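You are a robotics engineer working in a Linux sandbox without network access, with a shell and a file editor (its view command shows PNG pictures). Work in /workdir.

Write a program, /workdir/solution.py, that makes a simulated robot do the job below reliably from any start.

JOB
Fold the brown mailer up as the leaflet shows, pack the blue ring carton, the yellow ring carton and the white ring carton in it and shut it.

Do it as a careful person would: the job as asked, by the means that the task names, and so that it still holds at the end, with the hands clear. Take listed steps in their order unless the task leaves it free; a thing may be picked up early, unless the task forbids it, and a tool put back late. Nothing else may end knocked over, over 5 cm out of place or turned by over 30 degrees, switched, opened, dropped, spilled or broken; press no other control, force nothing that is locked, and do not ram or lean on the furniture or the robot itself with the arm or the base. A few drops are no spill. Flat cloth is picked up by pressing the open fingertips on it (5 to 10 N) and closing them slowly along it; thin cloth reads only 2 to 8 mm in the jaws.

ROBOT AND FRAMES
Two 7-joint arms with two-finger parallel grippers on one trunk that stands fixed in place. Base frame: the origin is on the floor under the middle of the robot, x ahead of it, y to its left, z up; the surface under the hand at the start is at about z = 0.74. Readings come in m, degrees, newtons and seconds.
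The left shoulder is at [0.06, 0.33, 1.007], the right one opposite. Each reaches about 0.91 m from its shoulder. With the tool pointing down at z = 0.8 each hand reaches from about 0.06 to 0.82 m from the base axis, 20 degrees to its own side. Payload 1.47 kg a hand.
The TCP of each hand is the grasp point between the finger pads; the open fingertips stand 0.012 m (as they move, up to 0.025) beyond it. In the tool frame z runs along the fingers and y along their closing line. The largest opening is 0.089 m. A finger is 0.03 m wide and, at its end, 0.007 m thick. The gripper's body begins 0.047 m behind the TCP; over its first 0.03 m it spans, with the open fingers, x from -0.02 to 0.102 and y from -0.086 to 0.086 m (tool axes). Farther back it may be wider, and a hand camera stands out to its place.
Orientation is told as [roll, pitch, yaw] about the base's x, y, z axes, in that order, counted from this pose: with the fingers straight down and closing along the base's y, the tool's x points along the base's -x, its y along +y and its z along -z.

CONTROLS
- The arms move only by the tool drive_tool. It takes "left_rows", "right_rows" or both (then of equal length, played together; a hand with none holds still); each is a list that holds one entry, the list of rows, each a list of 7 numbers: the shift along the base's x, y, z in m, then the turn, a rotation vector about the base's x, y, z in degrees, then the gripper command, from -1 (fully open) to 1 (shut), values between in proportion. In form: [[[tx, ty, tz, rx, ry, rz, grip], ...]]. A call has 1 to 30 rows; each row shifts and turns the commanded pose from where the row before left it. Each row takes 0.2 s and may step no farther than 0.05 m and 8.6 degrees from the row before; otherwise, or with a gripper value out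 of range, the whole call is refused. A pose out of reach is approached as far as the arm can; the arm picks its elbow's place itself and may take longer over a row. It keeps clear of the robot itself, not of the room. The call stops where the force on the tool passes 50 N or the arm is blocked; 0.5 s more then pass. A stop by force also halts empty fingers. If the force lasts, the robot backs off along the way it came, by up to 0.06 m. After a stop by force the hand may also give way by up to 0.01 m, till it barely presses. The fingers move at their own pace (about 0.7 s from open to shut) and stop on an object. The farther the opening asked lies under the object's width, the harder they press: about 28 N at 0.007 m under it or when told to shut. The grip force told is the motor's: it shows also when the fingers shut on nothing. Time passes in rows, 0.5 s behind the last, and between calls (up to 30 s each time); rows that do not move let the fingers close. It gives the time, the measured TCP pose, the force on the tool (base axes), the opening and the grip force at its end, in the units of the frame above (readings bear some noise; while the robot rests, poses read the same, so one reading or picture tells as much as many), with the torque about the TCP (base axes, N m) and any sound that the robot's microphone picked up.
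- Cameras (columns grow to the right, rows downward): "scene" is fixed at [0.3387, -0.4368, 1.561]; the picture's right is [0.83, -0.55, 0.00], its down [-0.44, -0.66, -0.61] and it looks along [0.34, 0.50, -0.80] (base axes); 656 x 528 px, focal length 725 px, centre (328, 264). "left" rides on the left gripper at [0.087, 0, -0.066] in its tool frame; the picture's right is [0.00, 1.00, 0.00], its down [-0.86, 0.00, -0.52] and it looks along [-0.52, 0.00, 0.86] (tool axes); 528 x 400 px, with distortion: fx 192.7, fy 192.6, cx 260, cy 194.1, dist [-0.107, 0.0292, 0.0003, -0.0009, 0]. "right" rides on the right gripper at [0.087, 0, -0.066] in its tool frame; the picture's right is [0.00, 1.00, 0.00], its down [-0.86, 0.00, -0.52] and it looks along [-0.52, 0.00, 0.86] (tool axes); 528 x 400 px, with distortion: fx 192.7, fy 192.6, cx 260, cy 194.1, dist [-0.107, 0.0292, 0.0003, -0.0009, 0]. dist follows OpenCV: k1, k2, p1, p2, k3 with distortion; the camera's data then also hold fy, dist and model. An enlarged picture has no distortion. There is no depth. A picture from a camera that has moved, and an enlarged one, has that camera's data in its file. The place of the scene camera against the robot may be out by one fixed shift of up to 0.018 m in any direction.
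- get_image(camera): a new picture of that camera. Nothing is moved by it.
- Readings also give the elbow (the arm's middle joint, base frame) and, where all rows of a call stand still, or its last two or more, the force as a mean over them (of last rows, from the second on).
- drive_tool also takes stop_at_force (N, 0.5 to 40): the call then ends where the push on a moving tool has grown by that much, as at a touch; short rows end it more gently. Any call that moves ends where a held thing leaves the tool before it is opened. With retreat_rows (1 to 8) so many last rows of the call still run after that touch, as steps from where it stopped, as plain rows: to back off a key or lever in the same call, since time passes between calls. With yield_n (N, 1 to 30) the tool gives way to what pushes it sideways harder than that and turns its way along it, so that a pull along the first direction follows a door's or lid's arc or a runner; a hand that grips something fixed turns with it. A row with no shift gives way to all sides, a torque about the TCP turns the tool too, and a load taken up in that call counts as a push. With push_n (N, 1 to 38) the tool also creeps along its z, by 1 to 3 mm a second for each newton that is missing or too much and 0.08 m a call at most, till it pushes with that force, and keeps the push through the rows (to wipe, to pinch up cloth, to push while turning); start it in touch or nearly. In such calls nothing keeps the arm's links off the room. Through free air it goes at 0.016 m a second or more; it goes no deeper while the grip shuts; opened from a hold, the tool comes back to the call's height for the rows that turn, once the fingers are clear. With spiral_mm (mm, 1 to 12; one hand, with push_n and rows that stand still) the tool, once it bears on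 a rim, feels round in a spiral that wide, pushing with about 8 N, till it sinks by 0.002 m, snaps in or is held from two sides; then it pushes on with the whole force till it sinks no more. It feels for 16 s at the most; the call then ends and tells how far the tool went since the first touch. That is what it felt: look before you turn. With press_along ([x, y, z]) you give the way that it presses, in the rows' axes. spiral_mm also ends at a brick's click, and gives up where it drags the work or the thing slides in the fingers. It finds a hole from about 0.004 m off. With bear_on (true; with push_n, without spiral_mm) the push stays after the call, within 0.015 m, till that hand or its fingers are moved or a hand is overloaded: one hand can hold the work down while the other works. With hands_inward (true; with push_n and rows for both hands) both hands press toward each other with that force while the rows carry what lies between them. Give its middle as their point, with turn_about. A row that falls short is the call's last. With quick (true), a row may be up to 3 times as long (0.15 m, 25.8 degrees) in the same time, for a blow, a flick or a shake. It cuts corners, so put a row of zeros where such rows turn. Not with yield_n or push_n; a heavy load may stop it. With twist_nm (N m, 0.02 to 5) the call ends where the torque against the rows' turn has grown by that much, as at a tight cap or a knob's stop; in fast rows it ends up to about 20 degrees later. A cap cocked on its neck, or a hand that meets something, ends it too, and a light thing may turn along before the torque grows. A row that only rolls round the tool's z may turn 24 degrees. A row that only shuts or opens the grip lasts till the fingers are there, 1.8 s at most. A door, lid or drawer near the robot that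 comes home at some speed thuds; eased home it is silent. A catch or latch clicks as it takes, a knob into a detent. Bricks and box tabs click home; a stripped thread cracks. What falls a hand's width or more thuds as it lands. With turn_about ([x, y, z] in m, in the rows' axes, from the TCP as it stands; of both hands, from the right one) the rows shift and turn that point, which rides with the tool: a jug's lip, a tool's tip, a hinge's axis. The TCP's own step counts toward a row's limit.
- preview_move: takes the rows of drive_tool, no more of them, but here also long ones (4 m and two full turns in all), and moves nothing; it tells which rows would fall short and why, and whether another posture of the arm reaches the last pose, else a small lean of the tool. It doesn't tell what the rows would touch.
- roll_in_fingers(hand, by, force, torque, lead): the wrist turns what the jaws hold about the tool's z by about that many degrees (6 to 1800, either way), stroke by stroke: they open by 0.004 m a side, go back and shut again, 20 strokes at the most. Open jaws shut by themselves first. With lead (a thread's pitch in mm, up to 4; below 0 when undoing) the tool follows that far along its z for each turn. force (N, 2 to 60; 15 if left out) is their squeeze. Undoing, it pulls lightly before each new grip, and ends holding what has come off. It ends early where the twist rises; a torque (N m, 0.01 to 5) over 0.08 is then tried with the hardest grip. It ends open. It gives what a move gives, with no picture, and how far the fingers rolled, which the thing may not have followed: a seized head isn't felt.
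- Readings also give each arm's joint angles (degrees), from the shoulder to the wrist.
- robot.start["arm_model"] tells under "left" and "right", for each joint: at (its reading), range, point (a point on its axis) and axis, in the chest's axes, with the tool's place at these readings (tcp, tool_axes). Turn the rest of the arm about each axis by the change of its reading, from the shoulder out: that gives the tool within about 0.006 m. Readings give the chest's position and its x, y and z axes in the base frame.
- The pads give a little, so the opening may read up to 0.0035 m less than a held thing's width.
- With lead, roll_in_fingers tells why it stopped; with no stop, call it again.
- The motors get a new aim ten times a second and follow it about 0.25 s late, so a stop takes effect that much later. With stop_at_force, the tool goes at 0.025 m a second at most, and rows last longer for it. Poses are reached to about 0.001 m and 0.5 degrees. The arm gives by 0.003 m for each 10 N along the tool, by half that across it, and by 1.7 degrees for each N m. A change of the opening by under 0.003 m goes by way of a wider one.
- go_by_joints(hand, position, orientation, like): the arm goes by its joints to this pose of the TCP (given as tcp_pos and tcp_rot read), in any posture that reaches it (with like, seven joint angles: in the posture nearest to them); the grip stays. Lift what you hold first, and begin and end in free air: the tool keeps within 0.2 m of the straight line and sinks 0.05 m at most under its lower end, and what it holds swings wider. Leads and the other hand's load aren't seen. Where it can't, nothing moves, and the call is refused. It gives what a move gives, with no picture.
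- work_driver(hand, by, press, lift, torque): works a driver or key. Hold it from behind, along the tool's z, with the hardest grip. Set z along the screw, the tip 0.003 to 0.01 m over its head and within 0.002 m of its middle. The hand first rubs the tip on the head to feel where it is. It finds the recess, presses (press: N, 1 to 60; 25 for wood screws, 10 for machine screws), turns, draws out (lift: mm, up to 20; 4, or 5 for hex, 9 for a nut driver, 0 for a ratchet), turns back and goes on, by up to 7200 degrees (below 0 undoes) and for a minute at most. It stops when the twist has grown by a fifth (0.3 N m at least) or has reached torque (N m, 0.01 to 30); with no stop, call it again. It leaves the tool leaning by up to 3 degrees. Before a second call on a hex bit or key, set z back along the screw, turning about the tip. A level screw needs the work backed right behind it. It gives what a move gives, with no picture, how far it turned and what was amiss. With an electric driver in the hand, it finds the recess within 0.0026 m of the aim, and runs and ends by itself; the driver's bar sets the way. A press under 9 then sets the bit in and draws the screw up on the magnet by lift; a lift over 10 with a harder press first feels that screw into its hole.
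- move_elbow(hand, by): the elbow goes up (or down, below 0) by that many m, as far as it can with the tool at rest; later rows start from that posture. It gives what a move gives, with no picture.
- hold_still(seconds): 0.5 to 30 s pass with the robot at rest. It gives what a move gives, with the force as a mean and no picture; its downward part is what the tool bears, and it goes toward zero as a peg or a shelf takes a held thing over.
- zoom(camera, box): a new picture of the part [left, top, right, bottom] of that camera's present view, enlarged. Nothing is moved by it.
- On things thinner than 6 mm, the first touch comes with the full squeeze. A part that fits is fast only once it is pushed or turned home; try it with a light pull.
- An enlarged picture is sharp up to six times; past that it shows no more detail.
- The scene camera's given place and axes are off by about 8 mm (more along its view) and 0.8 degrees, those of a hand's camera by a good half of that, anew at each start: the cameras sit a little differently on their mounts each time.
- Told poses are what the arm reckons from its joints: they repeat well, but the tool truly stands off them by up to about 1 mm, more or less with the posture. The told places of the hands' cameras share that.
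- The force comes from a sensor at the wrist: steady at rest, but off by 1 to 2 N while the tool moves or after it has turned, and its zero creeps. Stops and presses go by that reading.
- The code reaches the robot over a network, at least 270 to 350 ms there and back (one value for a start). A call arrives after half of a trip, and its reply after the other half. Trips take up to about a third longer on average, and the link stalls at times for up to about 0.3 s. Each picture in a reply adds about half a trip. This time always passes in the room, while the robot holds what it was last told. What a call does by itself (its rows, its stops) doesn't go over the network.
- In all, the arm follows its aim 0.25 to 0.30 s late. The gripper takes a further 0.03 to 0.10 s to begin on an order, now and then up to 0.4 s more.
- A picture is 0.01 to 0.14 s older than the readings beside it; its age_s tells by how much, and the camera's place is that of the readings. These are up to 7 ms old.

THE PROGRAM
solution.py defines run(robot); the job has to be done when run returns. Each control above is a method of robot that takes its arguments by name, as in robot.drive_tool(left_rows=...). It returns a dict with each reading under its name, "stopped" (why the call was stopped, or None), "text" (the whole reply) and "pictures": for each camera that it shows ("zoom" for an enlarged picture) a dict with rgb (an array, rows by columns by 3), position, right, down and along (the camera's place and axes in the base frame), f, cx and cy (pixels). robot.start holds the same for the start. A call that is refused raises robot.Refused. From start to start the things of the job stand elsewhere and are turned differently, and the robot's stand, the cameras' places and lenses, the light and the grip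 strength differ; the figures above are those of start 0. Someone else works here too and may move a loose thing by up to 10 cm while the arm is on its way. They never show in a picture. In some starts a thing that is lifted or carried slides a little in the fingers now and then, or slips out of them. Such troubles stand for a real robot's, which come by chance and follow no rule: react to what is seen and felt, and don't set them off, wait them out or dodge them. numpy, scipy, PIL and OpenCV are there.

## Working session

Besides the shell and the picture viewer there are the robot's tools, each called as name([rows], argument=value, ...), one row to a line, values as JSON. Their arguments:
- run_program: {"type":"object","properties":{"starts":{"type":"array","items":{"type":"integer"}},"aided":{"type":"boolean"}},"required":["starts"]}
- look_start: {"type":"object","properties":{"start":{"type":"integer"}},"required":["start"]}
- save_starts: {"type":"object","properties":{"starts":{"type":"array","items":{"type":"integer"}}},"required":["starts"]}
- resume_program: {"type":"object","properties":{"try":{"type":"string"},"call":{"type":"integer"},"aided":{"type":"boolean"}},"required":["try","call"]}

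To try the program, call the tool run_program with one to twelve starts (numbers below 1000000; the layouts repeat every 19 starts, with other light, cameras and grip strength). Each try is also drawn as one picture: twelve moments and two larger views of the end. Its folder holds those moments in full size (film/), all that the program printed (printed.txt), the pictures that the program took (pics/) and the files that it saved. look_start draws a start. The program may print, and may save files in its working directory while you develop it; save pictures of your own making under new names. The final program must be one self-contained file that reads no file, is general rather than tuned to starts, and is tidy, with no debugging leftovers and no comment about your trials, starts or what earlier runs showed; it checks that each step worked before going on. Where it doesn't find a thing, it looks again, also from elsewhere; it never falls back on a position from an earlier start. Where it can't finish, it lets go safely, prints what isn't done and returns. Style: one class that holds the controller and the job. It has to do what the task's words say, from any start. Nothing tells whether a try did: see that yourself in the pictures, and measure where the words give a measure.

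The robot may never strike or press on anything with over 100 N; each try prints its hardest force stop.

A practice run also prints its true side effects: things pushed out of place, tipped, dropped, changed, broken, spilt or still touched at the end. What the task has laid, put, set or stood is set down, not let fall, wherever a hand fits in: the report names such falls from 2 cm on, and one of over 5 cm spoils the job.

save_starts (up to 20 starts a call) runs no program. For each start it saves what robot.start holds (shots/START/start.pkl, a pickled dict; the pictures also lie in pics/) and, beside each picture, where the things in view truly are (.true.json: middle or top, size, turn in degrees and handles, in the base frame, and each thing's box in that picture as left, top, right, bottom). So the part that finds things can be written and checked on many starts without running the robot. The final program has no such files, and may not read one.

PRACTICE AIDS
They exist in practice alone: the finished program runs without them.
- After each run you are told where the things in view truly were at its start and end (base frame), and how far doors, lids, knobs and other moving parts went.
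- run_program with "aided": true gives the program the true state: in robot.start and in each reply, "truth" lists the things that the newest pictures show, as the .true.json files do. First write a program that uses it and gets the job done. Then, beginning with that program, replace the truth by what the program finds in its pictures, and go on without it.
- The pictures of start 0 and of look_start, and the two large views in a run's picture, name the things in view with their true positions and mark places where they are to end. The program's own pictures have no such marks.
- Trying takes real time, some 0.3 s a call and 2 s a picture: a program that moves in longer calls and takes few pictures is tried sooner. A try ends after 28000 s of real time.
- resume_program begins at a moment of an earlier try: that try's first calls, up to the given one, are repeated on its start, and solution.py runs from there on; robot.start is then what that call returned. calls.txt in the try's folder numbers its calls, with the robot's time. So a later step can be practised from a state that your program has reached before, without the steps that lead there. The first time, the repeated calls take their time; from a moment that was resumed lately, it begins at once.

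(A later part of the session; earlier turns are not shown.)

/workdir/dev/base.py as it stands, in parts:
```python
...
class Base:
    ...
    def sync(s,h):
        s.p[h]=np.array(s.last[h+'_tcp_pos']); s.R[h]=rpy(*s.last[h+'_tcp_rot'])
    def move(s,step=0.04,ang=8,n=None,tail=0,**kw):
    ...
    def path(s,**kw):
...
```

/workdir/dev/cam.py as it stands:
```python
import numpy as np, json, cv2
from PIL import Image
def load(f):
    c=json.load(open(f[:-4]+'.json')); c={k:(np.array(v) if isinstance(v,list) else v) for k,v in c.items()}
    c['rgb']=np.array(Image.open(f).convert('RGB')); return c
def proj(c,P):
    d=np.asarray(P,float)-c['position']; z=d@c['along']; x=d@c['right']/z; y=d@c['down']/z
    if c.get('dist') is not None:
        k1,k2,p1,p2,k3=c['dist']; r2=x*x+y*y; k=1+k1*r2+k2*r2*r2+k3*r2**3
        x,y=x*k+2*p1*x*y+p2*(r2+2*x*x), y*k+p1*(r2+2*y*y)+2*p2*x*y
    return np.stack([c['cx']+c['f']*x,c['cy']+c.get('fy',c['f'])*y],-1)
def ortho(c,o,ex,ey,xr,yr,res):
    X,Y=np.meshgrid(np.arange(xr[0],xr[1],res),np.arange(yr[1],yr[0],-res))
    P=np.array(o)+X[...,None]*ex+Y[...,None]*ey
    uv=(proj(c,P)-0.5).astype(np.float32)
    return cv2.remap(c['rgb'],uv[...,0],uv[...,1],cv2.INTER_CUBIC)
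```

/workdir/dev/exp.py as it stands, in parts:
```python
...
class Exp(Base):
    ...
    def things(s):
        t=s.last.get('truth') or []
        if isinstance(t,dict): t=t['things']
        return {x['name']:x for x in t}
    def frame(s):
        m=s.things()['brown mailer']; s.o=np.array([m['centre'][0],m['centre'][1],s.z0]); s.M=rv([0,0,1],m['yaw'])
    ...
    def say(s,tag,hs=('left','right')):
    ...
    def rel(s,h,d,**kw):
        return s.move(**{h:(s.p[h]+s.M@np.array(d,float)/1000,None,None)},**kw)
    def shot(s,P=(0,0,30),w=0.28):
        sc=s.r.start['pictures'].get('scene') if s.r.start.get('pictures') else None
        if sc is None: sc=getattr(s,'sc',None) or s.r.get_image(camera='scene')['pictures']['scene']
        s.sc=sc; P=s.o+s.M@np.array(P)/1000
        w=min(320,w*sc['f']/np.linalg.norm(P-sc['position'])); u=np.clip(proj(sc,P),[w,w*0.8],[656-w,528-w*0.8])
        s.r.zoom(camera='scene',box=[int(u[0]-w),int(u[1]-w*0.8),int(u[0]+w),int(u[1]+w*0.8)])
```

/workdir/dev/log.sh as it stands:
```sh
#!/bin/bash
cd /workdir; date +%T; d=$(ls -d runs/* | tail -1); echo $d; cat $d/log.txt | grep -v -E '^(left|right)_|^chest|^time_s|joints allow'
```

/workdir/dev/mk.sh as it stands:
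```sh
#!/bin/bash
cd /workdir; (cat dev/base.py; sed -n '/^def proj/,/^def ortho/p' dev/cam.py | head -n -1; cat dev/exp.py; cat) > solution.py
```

run_program(starts=[16], aided=true)

```text
start 16: the program ran to its end; ended at 117 s after 67 calls; force stops 0; side effects: mailer is still touched; picture: runs/008_start16/film.png
truly, at the start (base frame, m): brown mailer middle [0.498, 0.074, 0.741], turned -91.0 degrees; blue ring carton middle [0.582, 0.338, 0.754], turned 153.0 degrees; brown mailer inside top [0.502, 0.074, 0.743], turned -91.0 degrees; yellow ring carton middle [0.723, 0.434, 0.754], turned 169.0 degrees; white ring carton middle [0.572, -0.263, 0.754], turned 160.0 degrees; brown mailer left inner wall middle [0.5, 0.259, 0.741], turned to 0.0 degrees (shut 90.0, open 0.0); brown mailer right inner wall middle [0.495, -0.111, 0.741], turned to 0.0 degrees (shut 90.0, open 0.0); brown mailer left wall top middle [0.5, 0.228, 0.741], turned to 0.0 degrees (shut 90.0, open 0.0); brown mailer right wall top middle [0.496, -0.08, 0.741], turned to 0.0 degrees (shut 90.0, open 0.0); brown mailer left front ear middle [0.416, 0.193, 0.741], turned to -0.0 degrees (shut 90.0, open 0.0); brown mailer right front ear middle [0.412, -0.042, 0.741], turned to -0.0 degrees (shut 90.0, open 0.0); brown mailer right outer wall middle [0.496, -0.049, 0.741], turned to -0.0 degrees (shut 90.0, open 0.0); brown mailer left outer wall middle [0.499, 0.198, 0.741], turned to -0.0 degrees (shut 90.0, open 0.0); brown mailer right back ear middle [0.58, -0.045, 0.741], turned to 0.0 degrees (shut 90.0, open 0.0); brown mailer left back ear middle [0.583, 0.191, 0.741], turned to 0.0 degrees (shut 90.0, open 0.0); steel flask middle [0.615, 0.555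, 0.807], turned -90.0 degrees
truly, at the end (base frame, m): brown mailer middle [0.501, 0.074, 0.741], turned -91.0 degrees; blue ring carton middle [0.582, 0.338, 0.754], turned 153.0 degrees; brown mailer inside top [0.505, 0.074, 0.743], turned -91.0 degrees; yellow ring carton middle [0.723, 0.434, 0.754], turned 169.0 degrees; white ring carton middle [0.572, -0.263, 0.754], turned 160.0 degrees; brown mailer right inner wall middle [0.497, -0.111, 0.742], turned to 0.7 degrees (shut 90.0, open 0.0); brown mailer left outer wall middle [0.504, 0.197, 0.742], turned to 0.1 degrees (shut 90.0, open 0.0); brown mailer back wall middle [0.586, 0.072, 0.741], turned to 0.0 degrees (shut 90.0, open 0.0); brown mailer right wall top middle [0.498, -0.081, 0.742], turned to 0.5 degrees (shut 90.0, open 0.0); brown mailer left back ear middle [0.587, 0.19, 0.742], turned to 0.0 degrees (shut 90.0, open 0.0); brown mailer front wall middle [0.416, 0.076, 0.742], turned to 0.1 degrees (shut 90.0, open 0.0); brown mailer left wall top middle [0.504, 0.228, 0.742], turned to -0.0 degrees (shut 90.0, open 0.0); brown mailer left front ear middle [0.42, 0.193, 0.742], turned to 0.0 degrees (shut 90.0, open 0.0); brown mailer right outer wall middle [0.499, -0.05, 0.741], turned to -0.0 degrees (shut 90.0, open 0.0); brown mailer left inner wall middle [0.505, 0.258, 0.742], turned to -0.0 degrees (shut 90.0, open 0.0); brown mailer right front ear middle [0.415, -0.042, 0.742], turned to -0.0 degrees (shut 90.0, open 0.0)
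truly, parts that move: brown mailer left inner wall turns from 90 (shut) to 0 (open) degrees: 0 at the start, 0 to 0 on the way, -0 at the end; brown mailer right inner wall turns from 90 (shut) to 0 (open) degrees: 0 at the start, 0 to 5.2 on the way, 0.7 at the end; brown mailer left wall top turns from 90 (shut) to 0 (open) degrees: 0 at the start, 0 to 0 on the way, -0 at the end; brown mailer right wall top turns from 90 (shut) to 0 (open) degrees: 0 at the start, 0 to 5.5 on the way, 0.5 at the end; brown mailer left front ear turns from 90 (shut) to 0 (open) degrees: -0 at the start, -0 to -0 on the way, 0 at the end; brown mailer right front ear turns from 90 (shut) to 0 (open) degrees: -0 at the start, -0 to -0 on the way, -0 at the end; brown mailer right outer wall turns from 90 (shut) to 0 (open) degrees: -0 at the start, -0 to 5.5 on the way, -0 at the end; brown mailer left outer wall turns from 90 (shut) to 0 (open) degrees: -0 at the start, -0 to 0.1 on the way, 0.1 at the end
```

```bash
/workdir/dev/log.sh
```

```text
03:41:42
runs/008_start16
above t3 L(-36.7 9.9 13.7)f(-1.7 2.0 0.6)w0 R(240.9 0.1 8.7)f(0.0 -0.1 0.1)w0 M(0 0 1)-91/0 
pressL t6 L(-35.9 11.2 8.6)f(-4.7 -5.3 25.6)w0 R(240.5 -0.4 9.5)f(0.1 -0.2 0.0)w0 M(-0 1 1)-91/0 
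back0 z 0.3
x213 t11 R(219.5 0.6 0.4)f(-0.3 -0.2 0.4)w0 M(-0 1 1)-91/0 
x211 t12 R(217.4 0.4 0.5)f(0.2 -0.2 -0.1)w0 M(1 1 1)-91/0 
x209 t14 R(217.2 0.6 0.6)f(2.2 -1.0 0.0)w0 M(1 1 1)-91/0 
x207 t15 R(216.9 0.7 0.3)f(4.6 -0.8 0.5)w0 M(1 2 1)-91/0 
z1 t17 R(216.8 0.7 0.7)f(5.0 -0.6 0.0)w0 M(-0 2 1)-91/0 
z2 t18 R(216.6 0.5 1.5)f(4.9 -0.5 -0.1)w0 M(-0 2 1)-91/0 
z4 t20 R(216.6 0.7 3.9)f(4.7 -0.3 0.1)w0 M(-0 2 1)-91/0 Ro=1 Rt=1 Ri=1
z8 t22 R(216.3 0.8 7.4)f(4.9 -0.3 0.2)w0 M(-0 2 1)-91/0 Ro=2 Rt=2 Ri=2
z14 t24 R(215.4 0.7 14.0)f(4.6 -0.3 0.2)w0 M(-0 2 1)-91/0 Ro=3 Rt=4 Ri=4
z20 t26 R(214.4 0.8 20.1)f(3.9 -0.7 0.0)w0 M(-0 2 1)-91/0 Ro=5 Rt=6 Ri=5
off t27 R(231.7 0.9 20.6)f(-0.2 -0.0 0.1)w0 M(-0 2 1)-91/0 Ri=0
back8 z 1.6
x213 t33 R(219.2 0.2 1.4)f(0.1 0.2 -0.2)w0 M(-0 2 1)-91/0 Ri=0
x211 t34 R(217.3 0.9 1.1)f(0.1 0.0 0.0)w0 M(-0 2 1)-91/0 
x209 t36 R(215.5 1.0 1.9)f(1.4 -1.5 3.2)w0 M(-0 2 1)-91/0 
x207 t37 R(214.0 0.7 2.2)f(1.8 -0.3 3.2)w0 M(-0 2 1)-91/0 
z1 t38 R(213.3 0.6 2.3)f(0.9 0.5 2.2)w0 M(-0 2 1)-91/0 
z2 t40 R(213.1 -0.1 2.7)f(-0.1 -0.0 0.4)w0 M(-0 2 1)-91/0 
z4 t42 R(213.1 0.3 4.9)f(0.2 0.1 0.1)w0 M(-0 2 1)-91/0 
z8 t43 R(212.9 0.6 8.5)f(0.2 0.1 -0.2)w0 M(1 2 1)-91/0 
z14 t46 R(213.0 0.6 14.8)f(0.1 0.2 -0.5)w0 M(1 2 1)-91/0 
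z20 t48 R(211.9 0.8 20.7)f(0.1 0.0 -0.1)w0 M(1 2 1)-91/0 
off t49 R(231.0 0.6 20.8)f(-0.1 -0.0 -0.1)w0 M(1 2 1)-91/0 
pad5 z 0.8
x213 t54 R(168.8 -0.4 4.8)f(0.2 0.1 0.3)w89 M(1 2 1)-91/0 
x211 t56 R(167.4 0.4 5.1)f(0.3 0.0 0.0)w89 M(1 2 1)-91/0 
x209 t57 R(166.3 0.4 4.7)f(2.5 1.0 0.0)w89 M(1 2 1)-91/0 
x207 t59 R(166.1 0.5 4.4)f(5.3 0.1 0.1)w89 M(1 2 1)-91/0 
z1 t60 R(166.1 0.6 4.9)f(5.4 -0.0 0.0)w89 M(1 2 1)-91/0 
z2 t62 R(166.1 0.6 5.6)f(5.3 -0.1 0.0)w89 M(1 2 1)-91/0 
z4 t63 R(165.8 0.4 7.8)f(5.4 -0.0 0.2)w89 M(-0 2 1)-91/0 Ro=1 Rt=1 Ri=1
z8 t65 R(165.5 0.5 11.9)f(5.0 0.3 0.4)w89 M(-0 2 1)-91/0 Ro=2 Rt=2 Ri=2
z14 t67 R(164.8 0.6 18.2)f(5.0 -0.3 0.1)w89 M(-0 3 1)-91/0 Ro=3 Rt=4 Ri=4
z20 t69 R(163.6 0.4 24.0)f(4.1 0.2 0.2)w89 M(-0 3 1)-91/0 Ro=5 Rt=5 Ri=4
off t71 R(181.7 0.4 24.4)f(0.4 0.0 -0.1)w89 M(-0 3 1)-91/0 Rt=0 Ri=1
pad12 z 1.3
x213 t76 R(169.3 0.1 10.7)f(0.2 0.1 0.4)w89 M(-0 3 1)-91/0 Rt=0 Ri=1
x211 t78 R(167.5 0.4 10.8)f(0.8 0.0 1.9)w89 M(-0 3 1)-91/0 Rt=0 Ri=1
x209 t79 R(166.7 0.4 10.5)f(2.8 -0.1 0.6)w89 M(-0 3 1)-91/0 Rt=0 Ri=1
x207 t80 R(166.5 0.5 10.4)f(4.9 -0.2 0.9)w89 M(-0 3 1)-91/0 Ri=1
z1 t82 R(166.5 0.5 10.6)f(4.9 0.2 0.0)w89 M(-0 3 1)-91/0 Ri=1
z2 t84 R(166.5 0.5 11.2)f(4.8 -0.1 -0.2)w89 M(-0 3 1)-91/0 Ri=1
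z4 t85 R(166.2 0.5 13.1)f(4.8 -0.0 0.1)w89 M(-0 3 1)-91/0 Ro=1 Rt=1 Ri=1
z8 t87 R(166.2 0.5 17.3)f(4.9 0.1 0.2)w89 M(-0 3 1)-91/0 Ro=2 Rt=2 Ri=2
z14 t89 R(165.3 0.4 24.0)f(4.5 -0.1 0.1)w89 M(-0 3 1)-91/0 Ro=4 Rt=4 Ri=3
z20 t91 R(164.3 0.2 29.7)f(4.5 0.2 0.4)w89 M(-0 3 1)-91/0 Ro=5 Rt=5 Ri=5
off t93 R(181.8 0.7 30.4)f(0.1 -0.1 0.2)w89 M(-0 3 1)-91/0 Ri=1
side z 0.5
x213 t100 R(228.6 -0.5 0.1)f(-0.1 -0.1 0.4)w0 M(-0 3 1)-91/0 Ri=1
x211 t102 R(226.5 -0.3 0.4)f(0.1 -0.2 0.0)w0 M(-0 3 1)-91/0 Ri=1
x209 t103 R(225.7 0.3 0.6)f(2.3 0.7 0.1)w0 M(-0 3 1)-91/0 Ri=0
x207 t105 R(225.7 0.3 0.2)f(5.1 -0.4 1.1)w0 M(-0 3 1)-91/0 
z1 t106 R(225.6 0.2 0.7)f(4.7 0.2 0.0)w0 M(-0 3 1)-91/0 
z2 t108 R(225.7 -0.0 1.3)f(4.9 0.3 0.3)w0 M(-0 3 1)-91/0 Ro=0
z4 t109 R(225.4 0.2 3.8)f(4.7 0.4 0.0)w0 M(-0 3 1)-91/0 Ro=2
z8 t111 R(225.4 0.2 7.3)f(4.8 0.2 -0.2)w0 M(-0 3 1)-91/0 Ro=3 Rt=1 Ri=1
z14 t113 R(224.6 -0.0 13.8)f(4.3 0.4 0.1)w0 M(-0 3 1)-91/0 Ro=4 Rt=3 Ri=2
z20 t115 R(223.7 0.0 19.5)f(4.0 -0.0 0.2)w0 M(-0 3 1)-91/0 Ro=6 Rt=5 Ri=4
off t117 R(241.3 -0.3 20.0)f(-0.2 0.1 -0.3)w0 M(-0 3 1)-91/0 Rt=0 Ri=1
```

```bash
cd /workdir; dev/mk.sh <<'E'
def run(robot):
    b=Exp(robot); P=b.pose; R=['right']
    b.move(left=P((-60,35,8),90,(-25,0),at=(-14,0,0)),right=P((60,-140,10),0)); b.say('above')
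    b.move(left=(None,None,None),n=8,push_n=20,press_along=[0,0,-1],bear_on=True); b.say('pressL')
    Q=lambda y,z:P((60,y,z),0,(0,0),0,(-16,0,0))
    def face(a,r):
        a=np.radians(a); return Q(-57.4-r*np.cos(a)-1.5*np.sin(a),1.5+r*np.sin(a)-1.5*np.cos(a))
    b.move(right=Q(-118,5),tail=1); b.move(right=Q(-118,0.3),tail=1); b.move(right=Q(-108,0.3),step=0.003,tail=2); b.say('in',R)
    robot.get_image(camera='right')
    b.path(right=[face(a,51) for a in (2,5,10,15,20,25,30,35,40,45,50,50,50)]); b.say('a50',R)
    b.move(right=Q(-118,30),step=0.005,tail=2); b.say('off',R)
    b.move(right=Q(-118,1),tail=2); b.say('off',R)
    b.path(right=[Q(-112,1),Q(-108,2),Q(-104,5),Q(-100,9),Q(-95,14),Q(-90,19),Q(-85,22),Q(-80,25),Q(-80,25),Q(-80,25)]); b.say('a65',R)
    b.move(right=Q(-112,10),step=0.005,tail=2); b.say('off',R)
    for a in (90,90,110,130,150):
        b.move(right=face(90,30),step=0.005)
        b.path(right=[face(x,30) for x in list(range(90,a+1,10))+[a]*3]); b.say(f'a{a}',R)
        if a>=110: b.shot((0,-50,30),0.2)
        b.path(right=[face(x,30) for x in list(range(a,89,-10))+[90]*3]); b.say(f'back90',R)
        b.move(right=Q(-112,10),step=0.005,tail=2); b.say('off',R)
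        b.last=robot.hold_still(seconds=8); b.say('wait',R)
    b.shot((0,-50,30),0.2)
E
```

```text
(no output)
```

run_program(starts=[16], aided=true)

```text
start 16: the program ran to its end; ended at 128 s after 40 calls; force stops 0; side effects: mailer is still touched; picture: runs/009_start16/film.png
truly, at the start (base frame, m): brown mailer middle [0.498, 0.074, 0.741], turned -91.0 degrees; blue ring carton middle [0.582, 0.338, 0.754], turned 153.0 degrees; brown mailer inside top [0.502, 0.074, 0.743], turned -91.0 degrees; yellow ring carton middle [0.723, 0.434, 0.754], turned 169.0 degrees; white ring carton middle [0.572, -0.263, 0.754], turned 160.0 degrees; brown mailer left inner wall middle [0.5, 0.259, 0.741], turned to 0.0 degrees (shut 90.0, open 0.0); brown mailer right inner wall middle [0.495, -0.111, 0.741], turned to 0.0 degrees (shut 90.0, open 0.0); brown mailer left wall top middle [0.5, 0.228, 0.741], turned to 0.0 degrees (shut 90.0, open 0.0); brown mailer right wall top middle [0.496, -0.08, 0.741], turned to 0.0 degrees (shut 90.0, open 0.0); brown mailer left front ear middle [0.416, 0.193, 0.741], turned to -0.0 degrees (shut 90.0, open 0.0); brown mailer right front ear middle [0.412, -0.042, 0.741], turned to -0.0 degrees (shut 90.0, open 0.0); brown mailer right outer wall middle [0.496, -0.049, 0.741], turned to -0.0 degrees (shut 90.0, open 0.0); brown mailer left outer wall middle [0.499, 0.198, 0.741], turned to -0.0 degrees (shut 90.0, open 0.0); brown mailer right back ear middle [0.58, -0.045, 0.741], turned to 0.0 degrees (shut 90.0, open 0.0); brown mailer left back ear middle [0.583, 0.191, 0.741], turned to 0.0 degrees (shut 90.0, open 0.0); steel flask middle [0.615, 0.555, 0.807], turned -90.0 degrees
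truly, at the end (base frame, m): brown mailer middle [0.504, 0.072, 0.741], turned -89.0 degrees; blue ring carton middle [0.582, 0.338, 0.754], turned 153.0 degrees; brown mailer inside top [0.508, 0.072, 0.743], turned -89.0 degrees; yellow ring carton middle [0.723, 0.434, 0.754], turned 169.0 degrees; white ring carton middle [0.572, -0.263, 0.754], turned 160.0 degrees; brown mailer front wall middle [0.419, 0.07, 0.742], turned to 1.2 degrees (shut 90.0, open 0.0); brown mailer back wall middle [0.589, 0.074, 0.741], turned to 0.0 degrees (shut 90.0, open 0.0); brown mailer left outer wall middle [0.501, 0.195, 0.742], turned to 0.1 degrees (shut 90.0, open 0.0); brown mailer left back ear middle [0.585, 0.192, 0.742], turned to 0.1 degrees (shut 90.0, open 0.0); brown mailer right front ear middle [0.423, -0.048, 0.742], turned to -0.0 degrees (shut 90.0, open 0.0); brown mailer left wall top middle [0.5, 0.226, 0.742], turned to -0.0 degrees (shut 90.0, open 0.0); brown mailer left inner wall middle [0.499, 0.257, 0.742], turned to -0.0 degrees (shut 90.0, open 0.0); brown mailer left front ear middle [0.417, 0.188, 0.742], turned to -0.0 degrees (shut 90.0, open 0.0); brown mailer left lid wing middle [0.671, 0.18, 0.741], turned to 0.0 degrees (shut 90.0, open 0.0); brown mailer lid middle [0.672, 0.076, 0.742], turned to -0.0 degrees (shut 90.0, open 0.0); brown mailer right outer wall middle [0.507, -0.051, 0.742], turned to 0.0 degrees (shut 90.0, open 0.0)
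truly, parts that move: brown mailer left inner wall turns from 90 (shut) to 0 (open) degrees: 0 at the start, 0 to 0 on the way, -0 at the end; brown mailer right inner wall turns from 90 (shut) to 0 (open) degrees: 0 at the start, 0 to 0 on the way, 0 at the end; brown mailer left wall top turns from 90 (shut) to 0 (open) degrees: 0 at the start, 0 to 0 on the way, -0 at the end; brown mailer right wall top turns from 90 (shut) to 0 (open) degrees: 0 at the start, 0 to 0 on the way, -0 at the end; brown mailer left front ear turns from 90 (shut) to 0 (open) degrees: -0 at the start, -0 to -0 on the way, -0 at the end; brown mailer right front ear turns from 90 (shut) to 0 (open) degrees: -0 at the start, -0 to -0 on the way, -0 at the end; brown mailer right outer wall turns from 90 (shut) to 0 (open) degrees: -0 at the start, -0 to -0 on the way, 0 at the end; brown mailer left outer wall turns from 90 (shut) to 0 (open) degrees: -0 at the start, -0 to 0.1 on the way, 0.1 at the end
```

```bash
/workdir/dev/log.sh
```

```text
03:46:51
runs/009_start16
above t4 L(-46.9 35.2 13.4)f(-1.7 1.7 0.6)w0 R(61.3 -138.8 10.4)f(0.1 0.0 -0.1)w0 M(0 0 1)-91/0 
pressL t6 L(-46.0 36.0 8.7)f(-4.4 -4.1 20.1)w0 R(61.3 -139.2 10.5)f(0.2 -0.1 -0.1)w0 M(0 0 1)-91/0 
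in t12 R(60.4 -127.3 0.2)f(0.4 -4.4 1.8)w0 M(-0 1 1)-91/0 
a50 t16 R(60.6 -107.6 39.9)f(0.0 -0.2 0.0)w0 M(1 2 1)-90/0 F=1
off t18 R(59.6 -133.8 29.7)f(0.3 0.2 -0.1)w0 M(1 2 1)-90/0 F=1
off t20 R(60.2 -133.1 0.8)f(0.0 -0.2 0.3)w0 M(1 2 1)-90/0 F=1
a65 t22 R(60.2 -95.8 25.0)f(0.0 0.0 -0.1)w0 M(2 5 1)-89/0 F=1
off t25 R(60.3 -127.3 9.3)f(0.1 0.0 -0.1)w0 M(2 5 1)-89/0 F=1
a90 t30 R(60.1 -74.5 31.3)f(-0.0 0.1 0.1)w0 M(2 5 1)-89/0 F=1
back90 t32 R(60.1 -74.5 31.3)f(0.0 0.0 0.3)w0 M(2 5 1)-89/0 F=1
off t36 R(60.2 -127.8 9.3)f(-0.1 -0.0 0.2)w0 M(2 5 1)-89/0 F=1
wait t44 R(60.1 -127.7 9.4)f(0.1 0.0 -0.1)w0 M(2 5 1)-89/0 F=1
a90 t49 R(60.0 -75.0 31.2)f(0.1 0.0 0.1)w0 M(2 5 1)-89/0 F=1
back90 t51 R(60.0 -75.0 31.2)f(0.1 0.1 0.2)w0 M(2 5 1)-89/0 F=1
off t55 R(59.4 -127.4 9.9)f(-0.0 0.1 0.2)w0 M(2 5 1)-89/0 F=1
wait t64 R(59.5 -127.3 9.9)f(0.1 0.1 0.0)w0 M(2 6 1)-89/0 F=1
a110 t69 R(59.9 -64.2 29.7)f(-0.1 0.2 0.1)w0 M(2 6 1)-89/0 F=1
back90 t71 R(60.2 -74.2 31.3)f(0.1 0.1 0.1)w0 M(2 6 1)-89/0 F=1
off t75 R(59.5 -127.3 9.6)f(0.2 0.0 0.2)w0 M(2 6 1)-89/0 F=1
wait t84 R(59.6 -127.3 9.6)f(-0.1 0.1 0.1)w0 M(2 6 1)-89/0 F=1
a130 t90 R(60.2 -55.6 24.6)f(0.0 0.0 0.1)w0 M(2 6 1)-89/0 F=1
back90 t92 R(59.9 -74.4 31.3)f(-0.1 0.2 0.4)w0 M(2 6 1)-89/0 F=1
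off t96 R(59.5 -127.6 9.6)f(0.1 -0.1 0.1)w0 M(2 6 1)-89/0 F=1
wait t105 R(59.4 -127.5 9.6)f(0.0 -0.1 0.0)w0 M(2 6 1)-89/0 F=1
a150 t111 R(60.3 -47.9 17.3)f(0.1 0.2 0.2)w0 M(2 6 1)-89/0 F=1
back90 t114 R(60.4 -75.1 30.9)f(0.1 -0.1 0.1)w0 M(2 6 1)-89/0 F=1
off t118 R(59.6 -127.7 9.9)f(-0.1 0.1 0.2)w0 M(2 6 1)-89/0 F=1
wait t127 R(59.6 -127.6 9.9)f(-0.1 -0.0 0.1)w0 M(2 6 1)-89/0 F=1
```

```bash
cd /workdir; dev/mk.sh <<'E'
def run(robot):
    b=Exp(robot); P=b.pose; R=['right']
    b.move(left=P((-70,30,8),0,(-20,0),at=(0,6,0)),right=P((60,-140,10),-90)); b.say('above')
    b.move(left=(None,None,None),n=8,push_n=25,press_along=[0,0,-1],bear_on=True); b.say('pressL')
    Q=lambda y,z:P((60,y,z),-90,(0,0),0,(0,6.5,0))
    def face(a,r):
        a=np.radians(a); return Q(-57.4-r*np.cos(a)-1.5*np.sin(a),1.5+r*np.sin(a)-1.5*np.cos(a))
    b.move(right=Q(-118,5),tail=1); b.move(right=Q(-118,0),tail=1); b.move(right=Q(-105,0),step=0.003,tail=2); b.say('in',R)
    robot.get_image(camera='right')
    for a in (2,5,10,15,20,25,30,35,40,45,50,55,60):
        t=np.radians(a); d=6*max(0,1-a/60)
        b.move(right=Q(-57.4-54.5*np.cos(t)+d,54.5*np.sin(t)),step=0.003,tail=2); b.say(f'a{a}',R)
    b.shot((0,-50,30),0.2)
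E
```

```text
(no output)
```

run_program(starts=[16], aided=true)

```text
start 16: the program ran to its end; ended at 33 s after 20 calls; force stops 0; side effects: mailer is still touched; picture: runs/010_start16/film.png
truly, at the start (base frame, m): brown mailer middle [0.498, 0.074, 0.741], turned -91.0 degrees; blue ring carton middle [0.582, 0.338, 0.754], turned 153.0 degrees; brown mailer inside top [0.502, 0.074, 0.743], turned -91.0 degrees; yellow ring carton middle [0.723, 0.434, 0.754], turned 169.0 degrees; white ring carton middle [0.572, -0.263, 0.754], turned 160.0 degrees; brown mailer left inner wall middle [0.5, 0.259, 0.741], turned to 0.0 degrees (shut 90.0, open 0.0); brown mailer right inner wall middle [0.495, -0.111, 0.741], turned to 0.0 degrees (shut 90.0, open 0.0); brown mailer left wall top middle [0.5, 0.228, 0.741], turned to 0.0 degrees (shut 90.0, open 0.0); brown mailer right wall top middle [0.496, -0.08, 0.741], turned to 0.0 degrees (shut 90.0, open 0.0); brown mailer left front ear middle [0.416, 0.193, 0.741], turned to -0.0 degrees (shut 90.0, open 0.0); brown mailer right front ear middle [0.412, -0.042, 0.741], turned to -0.0 degrees (shut 90.0, open 0.0); brown mailer right outer wall middle [0.496, -0.049, 0.741], turned to -0.0 degrees (shut 90.0, open 0.0); brown mailer left outer wall middle [0.499, 0.198, 0.741], turned to -0.0 degrees (shut 90.0, open 0.0); brown mailer right back ear middle [0.58, -0.045, 0.741], turned to 0.0 degrees (shut 90.0, open 0.0); brown mailer left back ear middle [0.583, 0.191, 0.741], turned to 0.0 degrees (shut 90.0, open 0.0); steel flask middle [0.615, 0.555, 0.807], turned -90.0 degrees
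truly, at the end (base frame, m): brown mailer middle [0.501, 0.073, 0.741], turned -90.0 degrees; blue ring carton middle [0.582, 0.338, 0.754], turned 153.0 degrees; brown mailer inside top [0.505, 0.073, 0.743], turned -90.0 degrees; yellow ring carton middle [0.723, 0.434, 0.754], turned 169.0 degrees; white ring carton middle [0.572, -0.263, 0.754], turned 160.0 degrees; brown mailer left outer wall middle [0.501, 0.196, 0.742], turned to 0.0 degrees (shut 90.0, open 0.0); brown mailer left back ear middle [0.585, 0.19, 0.742], turned to 0.0 degrees (shut 90.0, open 0.0); brown mailer front wall middle [0.416, 0.073, 0.742], turned to 0.8 degrees (shut 90.0, open 0.0); brown mailer left wall top middle [0.502, 0.227, 0.742], turned to -0.0 degrees (shut 90.0, open 0.0); brown mailer right front ear middle [0.417, -0.045, 0.742], turned to -0.0 degrees (shut 90.0, open 0.0); brown mailer back wall middle [0.586, 0.072, 0.741], turned to 0.0 degrees (shut 90.0, open 0.0); brown mailer left inner wall middle [0.502, 0.257, 0.742], turned to -0.0 degrees (shut 90.0, open 0.0); brown mailer left front ear middle [0.418, 0.191, 0.742], turned to 0.0 degrees (shut 90.0, open 0.0); brown mailer right outer wall middle [0.5, -0.051, 0.742], turned to 0.1 degrees (shut 90.0, open 0.0); brown mailer left lid wing middle [0.671, 0.177, 0.741], turned to 0.0 degrees (shut 90.0, open 0.0); brown mailer right wall top middle [0.5, -0.082, 0.742], turned to -0.0 degrees (shut 90.0, open 0.0)
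truly, parts that move: brown mailer left inner wall turns from 90 (shut) to 0 (open) degrees: 0 at the start, 0 to 0 on the way, -0 at the end; brown mailer right inner wall turns from 90 (shut) to 0 (open) degrees: 0 at the start, 0 to 0 on the way, 0 at the end; brown mailer left wall top turns from 90 (shut) to 0 (open) degrees: 0 at the start, 0 to 0 on the way, -0 at the end; brown mailer right wall top turns from 90 (shut) to 0 (open) degrees: 0 at the start, 0 to 0 on the way, -0 at the end; brown mailer left front ear turns from 90 (shut) to 0 (open) degrees: -0 at the start, -0 to -0 on the way, 0 at the end; brown mailer right front ear turns from 90 (shut) to 0 (open) degrees: -0 at the start, -0 to -0 on the way, -0 at the end; brown mailer right outer wall turns from 90 (shut) to 0 (open) degrees: -0 at the start, -0 to 0.1 on the way, 0.1 at the end; brown mailer left outer wall turns from 90 (shut) to 0 (open) degrees: -0 at the start, -0 to -0 on the way, 0 at the end
```

```bash
/workdir/dev/log.sh
```

```text
03:49:02
runs/010_start16
above t3 L(-64.5 29.7 10.2)f(0.6 0.2 0.8)w0 R(60.5 -140.3 8.7)f(1.1 -1.9 0.1)w0 M(0 0 1)-91/0 
pressL t6 L(-63.7 30.5 3.0)f(-4.1 -8.1 25.1)w0 R(60.6 -140.5 9.1)f(1.1 -2.2 0.2)w0 M(-0 1 1)-91/0 
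in t10 R(60.4 -117.2 -0.3)f(4.0 -11.7 4.5)w0 M(1 1 1)-91/0 
a2 t12 R(60.3 -117.3 -0.3)f(1.5 -9.2 -0.7)w0 M(1 1 1)-91/0 
a5 t14 R(59.9 -112.7 4.1)f(1.1 -2.0 0.2)w0 M(1 3 1)-90/0 F=1
a10 t16 R(59.8 -112.7 9.5)f(1.1 -2.3 0.3)w0 M(1 3 1)-90/0 F=1
a15 t17 R(60.0 -112.2 13.9)f(1.2 -1.9 0.2)w0 M(1 3 1)-90/0 F=1
a20 t19 R(60.1 -111.3 18.5)f(1.2 -2.1 0.3)w0 M(1 3 1)-90/0 F=1
a25 t21 R(60.8 -109.9 23.2)f(1.0 -2.0 0.2)w0 M(1 3 1)-90/0 F=1
a30 t22 R(59.7 -107.9 27.3)f(1.1 -2.0 0.4)w0 M(1 3 1)-90/0 F=1
a35 t24 R(60.6 -105.9 31.1)f(1.2 -1.9 0.3)w0 M(1 3 1)-90/0 F=1
a40 t26 R(59.9 -103.8 34.5)f(1.1 -2.1 0.2)w0 M(1 3 1)-90/0 F=1
a45 t27 R(60.2 -101.2 38.1)f(1.1 -2.0 0.2)w0 M(1 3 1)-90/0 F=1
a50 t29 R(60.0 -98.1 41.6)f(1.0 -1.9 0.1)w0 M(1 3 1)-90/0 F=1
a55 t31 R(60.2 -94.8 44.3)f(1.2 -2.1 0.4)w0 M(1 3 1)-90/0 F=1
a60 t32 R(59.9 -91.2 46.5)f(1.2 -2.0 0.2)w0 M(1 3 1)-90/0 F=1
```

```bash
cd /workdir; dev/mk.sh <<'E'
def run(robot):
    b=Exp(robot); P=b.pose; R=['right']; L=['left']
    b.move(left=P((-30,20,6),0,w=89),right=P((160,-140,100),0)); b.say('above')
    b.move(left=(None,None,None),n=5,push_n=5,press_along=[0,0,-1]); b.say('pressL',L)
    b.rel('left',(0,-35,0),step=0.005,push_n=5,press_along=[0,0,-1]); b.say('drag',L)
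    b.sync('left'); b.rel('left',(0,0,25)); b.frame()
    b.move(left=P((-70,30,5),0,(-20,0),at=(0,6,0)),right=P((60,-150,20),0),n=6); b.say('above')
    b.move(left=(None,None,None),n=8,push_n=12,press_along=[0,0,-1],bear_on=True); b.say('pressL')
    Q=lambda y,z:P((60,y,z),0,(0,-30),0,(-16,0,0))
    def face(a,r):
        a=np.radians(a); return Q(-57.4-r*np.cos(a)-0.5*np.sin(a),1.5+r*np.sin(a)-0.5*np.cos(a))
    b.move(right=Q(-125,-8),tail=1); b.move(right=Q(-102,-8),tail=2,step=0.005); b.say('in',R)
    robot.get_image(camera='right')
    for a in (5,10,15,20,30,40,50,60):
        b.move(right=face(a,45),step=0.005,tail=2); b.say(f'a{a}',R)
    b.move(right=Q(-120,5),step=0.005,tail=2); b.say('off',R)
    for a in (90,90,110,130,150):
        b.move(right=face(20,40),step=0.005)
        b.path(right=[face(x,40) for x in list(range(30,a+1,10))+[a]*3]); b.say(f'a{a}',R)
        b.path(right=[face(x,40) for x in list(range(a,89,-10))+[90]*3]); b.say(f'back90',R)
        b.move(right=Q(-115,10),step=0.008,tail=2); b.say('off',R)
        b.last=robot.hold_still(seconds=8); b.say('wait',R)
    b.shot((0,-50,30),0.2)
E
```

```text
(no output)
```

run_program(starts=[16], aided=true)

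```text
start 16: the program ran to its end; ended at 131 s after 44 calls; force stops 0; side effects: mailer is still touched; picture: runs/011_start16/film.png
truly, at the start (base frame, m): brown mailer middle [0.498, 0.074, 0.741], turned -91.0 degrees; blue ring carton middle [0.582, 0.338, 0.754], turned 153.0 degrees; brown mailer inside top [0.502, 0.074, 0.743], turned -91.0 degrees; yellow ring carton middle [0.723, 0.434, 0.754], turned 169.0 degrees; white ring carton middle [0.572, -0.263, 0.754], turned 160.0 degrees; brown mailer left inner wall middle [0.5, 0.259, 0.741], turned to 0.0 degrees (shut 90.0, open 0.0); brown mailer right inner wall middle [0.495, -0.111, 0.741], turned to 0.0 degrees (shut 90.0, open 0.0); brown mailer left wall top middle [0.5, 0.228, 0.741], turned to 0.0 degrees (shut 90.0, open 0.0); brown mailer right wall top middle [0.496, -0.08, 0.741], turned to 0.0 degrees (shut 90.0, open 0.0); brown mailer left front ear middle [0.416, 0.193, 0.741], turned to -0.0 degrees (shut 90.0, open 0.0); brown mailer right front ear middle [0.412, -0.042, 0.741], turned to -0.0 degrees (shut 90.0, open 0.0); brown mailer right outer wall middle [0.496, -0.049, 0.741], turned to -0.0 degrees (shut 90.0, open 0.0); brown mailer left outer wall middle [0.499, 0.198, 0.741], turned to -0.0 degrees (shut 90.0, open 0.0); brown mailer right back ear middle [0.58, -0.045, 0.741], turned to 0.0 degrees (shut 90.0, open 0.0); brown mailer left back ear middle [0.583, 0.191, 0.741], turned to 0.0 degrees (shut 90.0, open 0.0); steel flask middle [0.615, 0.555, 0.807], turned -90.0 degrees
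truly, at the end (base frame, m): brown mailer middle [0.49, 0.069, 0.741], turned -81.0 degrees; blue ring carton middle [0.582, 0.338, 0.754], turned 153.0 degrees; brown mailer inside top [0.494, 0.07, 0.743], turned -81.0 degrees; yellow ring carton middle [0.723, 0.434, 0.754], turned 169.0 degrees; white ring carton middle [0.572, -0.263, 0.754], turned 160.0 degrees; brown mailer left outer wall middle [0.471, 0.191, 0.742], turned to 0.6 degrees (shut 90.0, open 0.0); brown mailer left back ear middle [0.555, 0.199, 0.742], turned to 0.6 degrees (shut 90.0, open 0.0); brown mailer front wall middle [0.407, 0.056, 0.742], turned to -0.0 degrees (shut 90.0, open 0.0); brown mailer left wall top middle [0.466, 0.222, 0.742], turned to -0.0 degrees (shut 90.0, open 0.0); brown mailer back wall middle [0.575, 0.083, 0.742], turned to 0.3 degrees (shut 90.0, open 0.0); brown mailer right front ear middle [0.426, -0.06, 0.742], turned to -0.0 degrees (shut 90.0, open 0.0); brown mailer left inner wall middle [0.461, 0.252, 0.742], turned to -0.0 degrees (shut 90.0, open 0.0); brown mailer left front ear middle [0.389, 0.172, 0.742], turned to 0.8 degrees (shut 90.0, open 0.0); brown mailer left lid wing middle [0.642, 0.199, 0.742], turned to 0.8 degrees (shut 90.0, open 0.0); brown mailer lid middle [0.657, 0.096, 0.742], turned to -0.4 degrees (shut 90.0, open 0.0); brown mailer right outer wall middle [0.51, -0.053, 0.742], turned to 0.0 degrees (shut 90.0, open 0.0)
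truly, parts that move: brown mailer left inner wall turns from 90 (shut) to 0 (open) degrees: 0 at the start, 0 to 0 on the way, -0 at the end; brown mailer right inner wall turns from 90 (shut) to 0 (open) degrees: 0 at the start, 0 to 0 on the way, 0 at the end; brown mailer left wall top turns from 90 (shut) to 0 (open) degrees: 0 at the start, 0 to 0 on the way, -0 at the end; brown mailer right wall top turns from 90 (shut) to 0 (open) degrees: 0 at the start, 0 to 0.1 on the way, 0.1 at the end; brown mailer left front ear turns from 90 (shut) to 0 (open) degrees: -0 at the start, -0 to 0.9 on the way, 0.8 at the end; brown mailer right front ear turns from 90 (shut) to 0 (open) degrees: -0 at the start, -0 to -0 on the way, -0 at the end; brown mailer right outer wall turns from 90 (shut) to 0 (open) degrees: -0 at the start, -0 to 0.1 on the way, 0 at the end; brown mailer left outer wall turns from 90 (shut) to 0 (open) degrees: -0 at the start, -0 to 7.3 on the way, 0.6 at the end
```

```bash
/workdir/dev/log.sh
```

```text
03:55:09
runs/011_start16
above t3 L(-29.9 19.3 6.4)f(0.5 -0.1 0.1)w89 R(159.4 -139.9 100.0)f(0.4 0.2 -0.1)w0 M(0 0 1)-91/0 
pressL t5 L(-29.7 20.0 3.1)f(-1.4 -1.9 6.2)w89 M(0 0 1)-91/0 
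drag t7 L(-29.9 -14.6 3.1)f(-0.0 2.3 4.5)w89 M(2 -23 1)-89/0 
above t10 L(-64.1 28.8 4.8)f(0.7 0.3 0.7)w0 R(59.3 -150.5 19.7)f(0.1 0.2 0.0)w0 M(0 0 1)-89/0 
pressL t13 L(-64.0 29.5 3.4)f(-0.1 -1.6 10.9)w0 R(59.6 -150.5 20.1)f(-0.1 0.2 0.0)w0 M(1 1 1)-89/0 
in t17 R(60.2 -116.0 -15.6)f(0.4 -2.0 1.2)w0 M(1 3 1)-88/0 F=2
a5 t19 R(60.2 -116.4 -3.8)f(0.4 -2.0 -1.0)w0 M(2 5 2)-87/0 F=7 B=0
a10 t21 R(60.0 -115.6 0.2)f(-0.0 -1.8 -1.3)w0 M(2 5 3)-87/1 F=8 B=1 Lo=0
a15 t22 R(60.2 -115.2 3.6)f(0.3 -2.2 -1.3)w0 M(3 6 4)-86/1 F=9 B=1 Lbe=1 Lo=1 Lw=1
a20 t24 R(60.0 -114.1 8.0)f(1.2 -2.8 -1.3)w0 M(3 7 5)-86/2 F=10 B=1 Lbe=1 Lo=1 Lw=1
a30 t25 R(60.8 -111.7 14.7)f(1.4 -3.5 -1.2)w0 M(3 8 8)-85/3 F=12 B=2 Lbe=3 Lo=3 Lw=2
a40 t27 R(61.7 -107.6 20.8)f(2.9 -4.4 -1.9)w0 M(3 11 11)-84/5 F=13 B=2 Lbe=4 Lo=5 Lw=3
a50 t28 R(61.5 -103.1 26.8)f(3.2 -5.3 -1.4)w0 M(2 14 14)-83/6 F=14 B=2 Lbe=6 Lo=6 Lw=4
a60 t30 R(62.6 -96.2 30.9)f(4.2 -5.9 -1.1)w0 M(1 18 16)-80/8 F=15 B=3 lid=0 Lbe=7 Lo=7 Lw=5
off t34 R(60.3 -134.2 -2.9)f(-0.6 0.2 1.0)w0 M(2 15 1)-81/0 lid=-0 Lfe=1 Lbe=1 Lo=1 Lw=1
a90 t39 R(59.6 -71.6 33.6)f(-0.5 -0.2 1.3)w0 M(2 15 1)-81/0 Lfe=1 Lbe=1 Lo=1 Lw=1
back90 t40 R(59.6 -71.6 33.6)f(-0.5 -0.2 1.3)w0 M(2 15 1)-81/0 Lfe=1 Lbe=1 Lo=1 Lw=1
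off t43 R(59.6 -128.4 2.7)f(-0.4 0.2 1.1)w0 M(2 15 1)-81/0 Lfe=1 Lbe=1 Lo=1 Lw=1
wait t52 R(59.4 -128.3 2.7)f(-0.6 0.1 1.1)w0 M(2 15 1)-81/0 Lfe=1 Lbe=1 Lo=1 Lw=1
a90 t57 R(59.8 -71.2 33.6)f(-0.6 -0.1 1.4)w0 M(2 15 1)-81/0 Lfe=1 Lbe=1 Lo=1 Lw=1
back90 t58 R(59.7 -71.2 33.6)f(-0.6 -0.2 1.3)w0 M(2 15 1)-81/0 Lfe=1 Lbe=1 Lo=1 Lw=1
off t62 R(59.6 -127.7 1.9)f(-0.7 0.0 1.2)w0 M(2 15 1)-81/0 Lfe=1 Lbe=1 Lo=1 Lw=1
wait t70 R(59.5 -127.6 2.0)f(-0.6 0.0 1.2)w0 M(2 15 1)-81/0 Lfe=1 Lbe=1 Lo=1 Lw=1
a110 t76 R(59.6 -56.8 31.1)f(-0.7 -0.1 1.2)w0 M(2 15 1)-81/0 Lfe=1 Lbe=1 Lo=1 Lw=1
back90 t78 R(59.4 -71.0 33.1)f(-0.6 0.1 1.1)w0 M(3 15 1)-81/0 Lfe=1 Lbe=1 Lo=1 Lw=1
off t81 R(59.3 -127.5 1.8)f(-0.6 0.2 0.9)w0 M(3 15 1)-81/0 Lfe=1 Lbe=1 Lo=1 Lw=1
wait t89 R(59.2 -127.4 1.9)f(-0.6 -0.1 1.1)w0 M(3 15 1)-81/0 Lfe=1 Lbe=1 Lo=1 Lw=1
a130 t95 R(58.7 -44.2 24.1)f(-0.7 0.2 1.0)w0 M(3 15 1)-81/0 Lfe=1 Lbe=1 Lo=1 Lw=1
back90 t97 R(59.1 -70.2 33.1)f(-0.6 0.0 1.3)w0 M(3 15 1)-81/0 Lfe=1 Lbe=1 Lo=1 Lw=1
off t100 R(58.9 -126.8 2.2)f(-0.5 0.1 1.0)w0 M(3 15 1)-81/0 Lfe=1 Lbe=1 Lo=1 Lw=1
wait t109 R(58.8 -126.8 2.2)f(-0.5 0.0 1.2)w0 M(3 15 1)-81/0 Lfe=1 Lbe=1 Lo=1 Lw=1
a150 t115 R(58.5 -34.6 13.5)f(-0.5 0.0 1.2)w0 M(3 15 1)-81/0 Lfe=1 Lbe=1 Lo=1 Lw=1
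back90 t118 R(58.9 -69.5 33.4)f(-0.8 0.1 1.1)w0 M(3 15 1)-81/0 Lfe=1 Lbe=1 Lo=1 Lw=1
off t121 R(58.5 -126.2 1.8)f(-0.7 0.0 1.2)w0 M(3 15 1)-81/0 Lfe=1 Lbe=1 Lo=1 Lw=1
wait t130 R(58.4 -126.1 1.9)f(-0.5 0.0 1.3)w0 M(3 15 1)-81/0 Lfe=1 Lbe=1 Lo=1 Lw=1
```

```bash
cd /workdir; dev/mk.sh <<'E'
def run(robot):
    b=Exp(robot); P=b.pose; R=['right']; L=['left']
    # drag with the pad's edge
    b.move(left=P((0,30,6),0,(-35,0),w=89,at=(0,44.5,0)),right=P((160,-140,100),0)); b.say('above')
    b.move(left=(None,None,None),n=5,push_n=5,press_along=[0,0,-1]); b.say('pressL',L)
    b.rel('left',(0,-35,0),step=0.005,push_n=5,press_along=[0,0,-1]); b.say('drag',L)
    b.sync('left'); b.rel('left',(0,0,25)); b.frame()
    if b.o[0]>0.48:
        b.move(left=P((0,30,6),0,w=89),tail=1)
        b.move(left=(None,None,None),n=5,push_n=15,press_along=[0,0,-1]); b.say('pressL',L)
        b.rel('left',(0,-35,0),step=0.005,push_n=15,press_along=[0,0,-1]); b.say('drag',L)
        b.sync('left'); b.rel('left',(0,0,25)); b.frame()
    b.move(left=P((-15,-15,5),90,(-30,0),at=(-14,0,0)),right=P((40,-150,20),0,(20,-20)),n=6); b.say('above')
    b.move(left=(None,None,None),n=8,push_n=30,press_along=[0,0,-1],bear_on=True); b.say('pressL')
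    Q=lambda y,z:P((40,y,z),0,(20,-25),0,(-16,0,0))
    def face(a,r):
        a=np.radians(a); return Q(-57.4-r*np.cos(a)-0.5*np.sin(a),1.5+r*np.sin(a)-0.5*np.cos(a))
    b.move(right=Q(-125,-8),tail=3); b.say('zero',R); b.move(right=Q(-102,-8),tail=2,step=0.005); b.say('in',R)
    robot.get_image(camera='right')
    for a in (5,10,15,20,30,40,50,60):
        b.move(right=face(a,42),step=0.005,tail=2); b.say(f'a{a}',R)
    if b.things()['brown mailer front wall']['now']<30: return
    b.move(right=Q(-120,5),step=0.005,tail=2); b.say('off',R)
    for a in (90,90,110,130,150):
        if a==130:
            b.sync('left'); b.rel('left',(0,0,20)); b.frame(); b.move(left=P((-15,30,5),90,(-30,0),at=(-14,0,0)),n=3)
            b.move(left=(None,None,None),n=8,push_n=30,press_along=[0,0,-1],bear_on=True); b.say('pressL')
        b.move(right=face(20,40),step=0.005)
        b.path(right=[face(x,40) for x in list(range(30,a+1,10))+[a]*3]); b.say(f'a{a}',R)
        if a>90: b.path(right=[face(x,40) for x in list(range(a,89,-10))+[90]*3]); b.say(f'back90',R)
        b.move(right=Q(-115,10),step=0.008,tail=2); b.say('off',R)
        b.last=robot.hold_still(seconds=5); b.say('wait',R)
    b.shot((0,-50,30),0.2)
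E
```

```text
(no output)
```

run_program(starts=[16], aided=true)

```text
start 16: the program ran to its end; ended at 119 s after 45 calls; force stops 1, the hardest at 50 N; side effects: mailer is still touched; picture: runs/012_start16/film.png
truly, at the start (base frame, m): brown mailer middle [0.498, 0.074, 0.741], turned -91.0 degrees; blue ring carton middle [0.582, 0.338, 0.754], turned 153.0 degrees; brown mailer inside top [0.502, 0.074, 0.743], turned -91.0 degrees; yellow ring carton middle [0.723, 0.434, 0.754], turned 169.0 degrees; white ring carton middle [0.572, -0.263, 0.754], turned 160.0 degrees; brown mailer left inner wall middle [0.5, 0.259, 0.741], turned to 0.0 degrees (shut 90.0, open 0.0); brown mailer right inner wall middle [0.495, -0.111, 0.741], turned to 0.0 degrees (shut 90.0, open 0.0); brown mailer left wall top middle [0.5, 0.228, 0.741], turned to 0.0 degrees (shut 90.0, open 0.0); brown mailer right wall top middle [0.496, -0.08, 0.741], turned to 0.0 degrees (shut 90.0, open 0.0); brown mailer left front ear middle [0.416, 0.193, 0.741], turned to -0.0 degrees (shut 90.0, open 0.0); brown mailer right front ear middle [0.412, -0.042, 0.741], turned to -0.0 degrees (shut 90.0, open 0.0); brown mailer right outer wall middle [0.496, -0.049, 0.741], turned to -0.0 degrees (shut 90.0, open 0.0); brown mailer left outer wall middle [0.499, 0.198, 0.741], turned to -0.0 degrees (shut 90.0, open 0.0); brown mailer right back ear middle [0.58, -0.045, 0.741], turned to 0.0 degrees (shut 90.0, open 0.0); brown mailer left back ear middle [0.583, 0.191, 0.741], turned to 0.0 degrees (shut 90.0, open 0.0); steel flask middle [0.615, 0.555, 0.807], turned -90.0 degrees
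truly, at the end (base frame, m): brown mailer middle [0.512, 0.072, 0.741], turned -80.0 degrees; blue ring carton middle [0.582, 0.338, 0.754], turned 153.0 degrees; brown mailer inside top [0.516, 0.072, 0.743], turned -80.0 degrees; yellow ring carton middle [0.723, 0.434, 0.754], turned 169.0 degrees; white ring carton middle [0.572, -0.263, 0.754], turned 160.0 degrees; brown mailer back wall middle [0.596, 0.087, 0.741], turned to 0.0 degrees (shut 90.0, open 0.0); brown mailer front wall middle [0.449, 0.06, 0.768], turned to 75.5 degrees (shut 90.0, open 0.0); brown mailer right front ear middle [0.47, -0.056, 0.767], turned to -1.1 degrees (shut 90.0, open 0.0); brown mailer left outer wall middle [0.489, 0.193, 0.742], turned to 0.1 degrees (shut 90.0, open 0.0); brown mailer left back ear middle [0.573, 0.203, 0.742], turned to 0.1 degrees (shut 90.0, open 0.0); brown mailer left front ear middle [0.427, 0.176, 0.767], turned to -1.1 degrees (shut 90.0, open 0.0); brown mailer lid middle [0.678, 0.102, 0.742], turned to -0.0 degrees (shut 90.0, open 0.0); brown mailer right outer wall middle [0.534, -0.05, 0.742], turned to 0.0 degrees (shut 90.0, open 0.0); brown mailer right back ear middle [0.615, -0.029, 0.742], turned to 0.1 degrees (shut 90.0, open 0.0); brown mailer left wall top middle [0.484, 0.224, 0.742], turned to -0.0 degrees (shut 90.0, open 0.0); brown mailer left lid wing middle [0.66, 0.205, 0.742], turned to 0.2 degrees (shut 90.0, open 0.0)
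truly, parts that move: brown mailer left inner wall turns from 90 (shut) to 0 (open) degrees: 0 at the start, 0 to 0 on the way, -0 at the end; brown mailer right inner wall turns from 90 (shut) to 0 (open) degrees: 0 at the start, 0 to 0 on the way, -0 at the end; brown mailer left wall top turns from 90 (shut) to 0 (open) degrees: 0 at the start, 0 to 0 on the way, -0 at the end; brown mailer right wall top turns from 90 (shut) to 0 (open) degrees: 0 at the start, 0 to 0 on the way, -0 at the end; brown mailer left front ear turns from 90 (shut) to 0 (open) degrees: -0 at the start, -13.6 to -0 on the way, -1.1 at the end; brown mailer right front ear turns from 90 (shut) to 0 (open) degrees: -0 at the start, -13.6 to -0 on the way, -1.1 at the end; brown mailer right outer wall turns from 90 (shut) to 0 (open) degrees: -0 at the start, -0 to -0 on the way, 0 at the end; brown mailer left outer wall turns from 90 (shut) to 0 (open) degrees: -0 at the start, -0 to 0.4 on the way, 0.1 at the end
```

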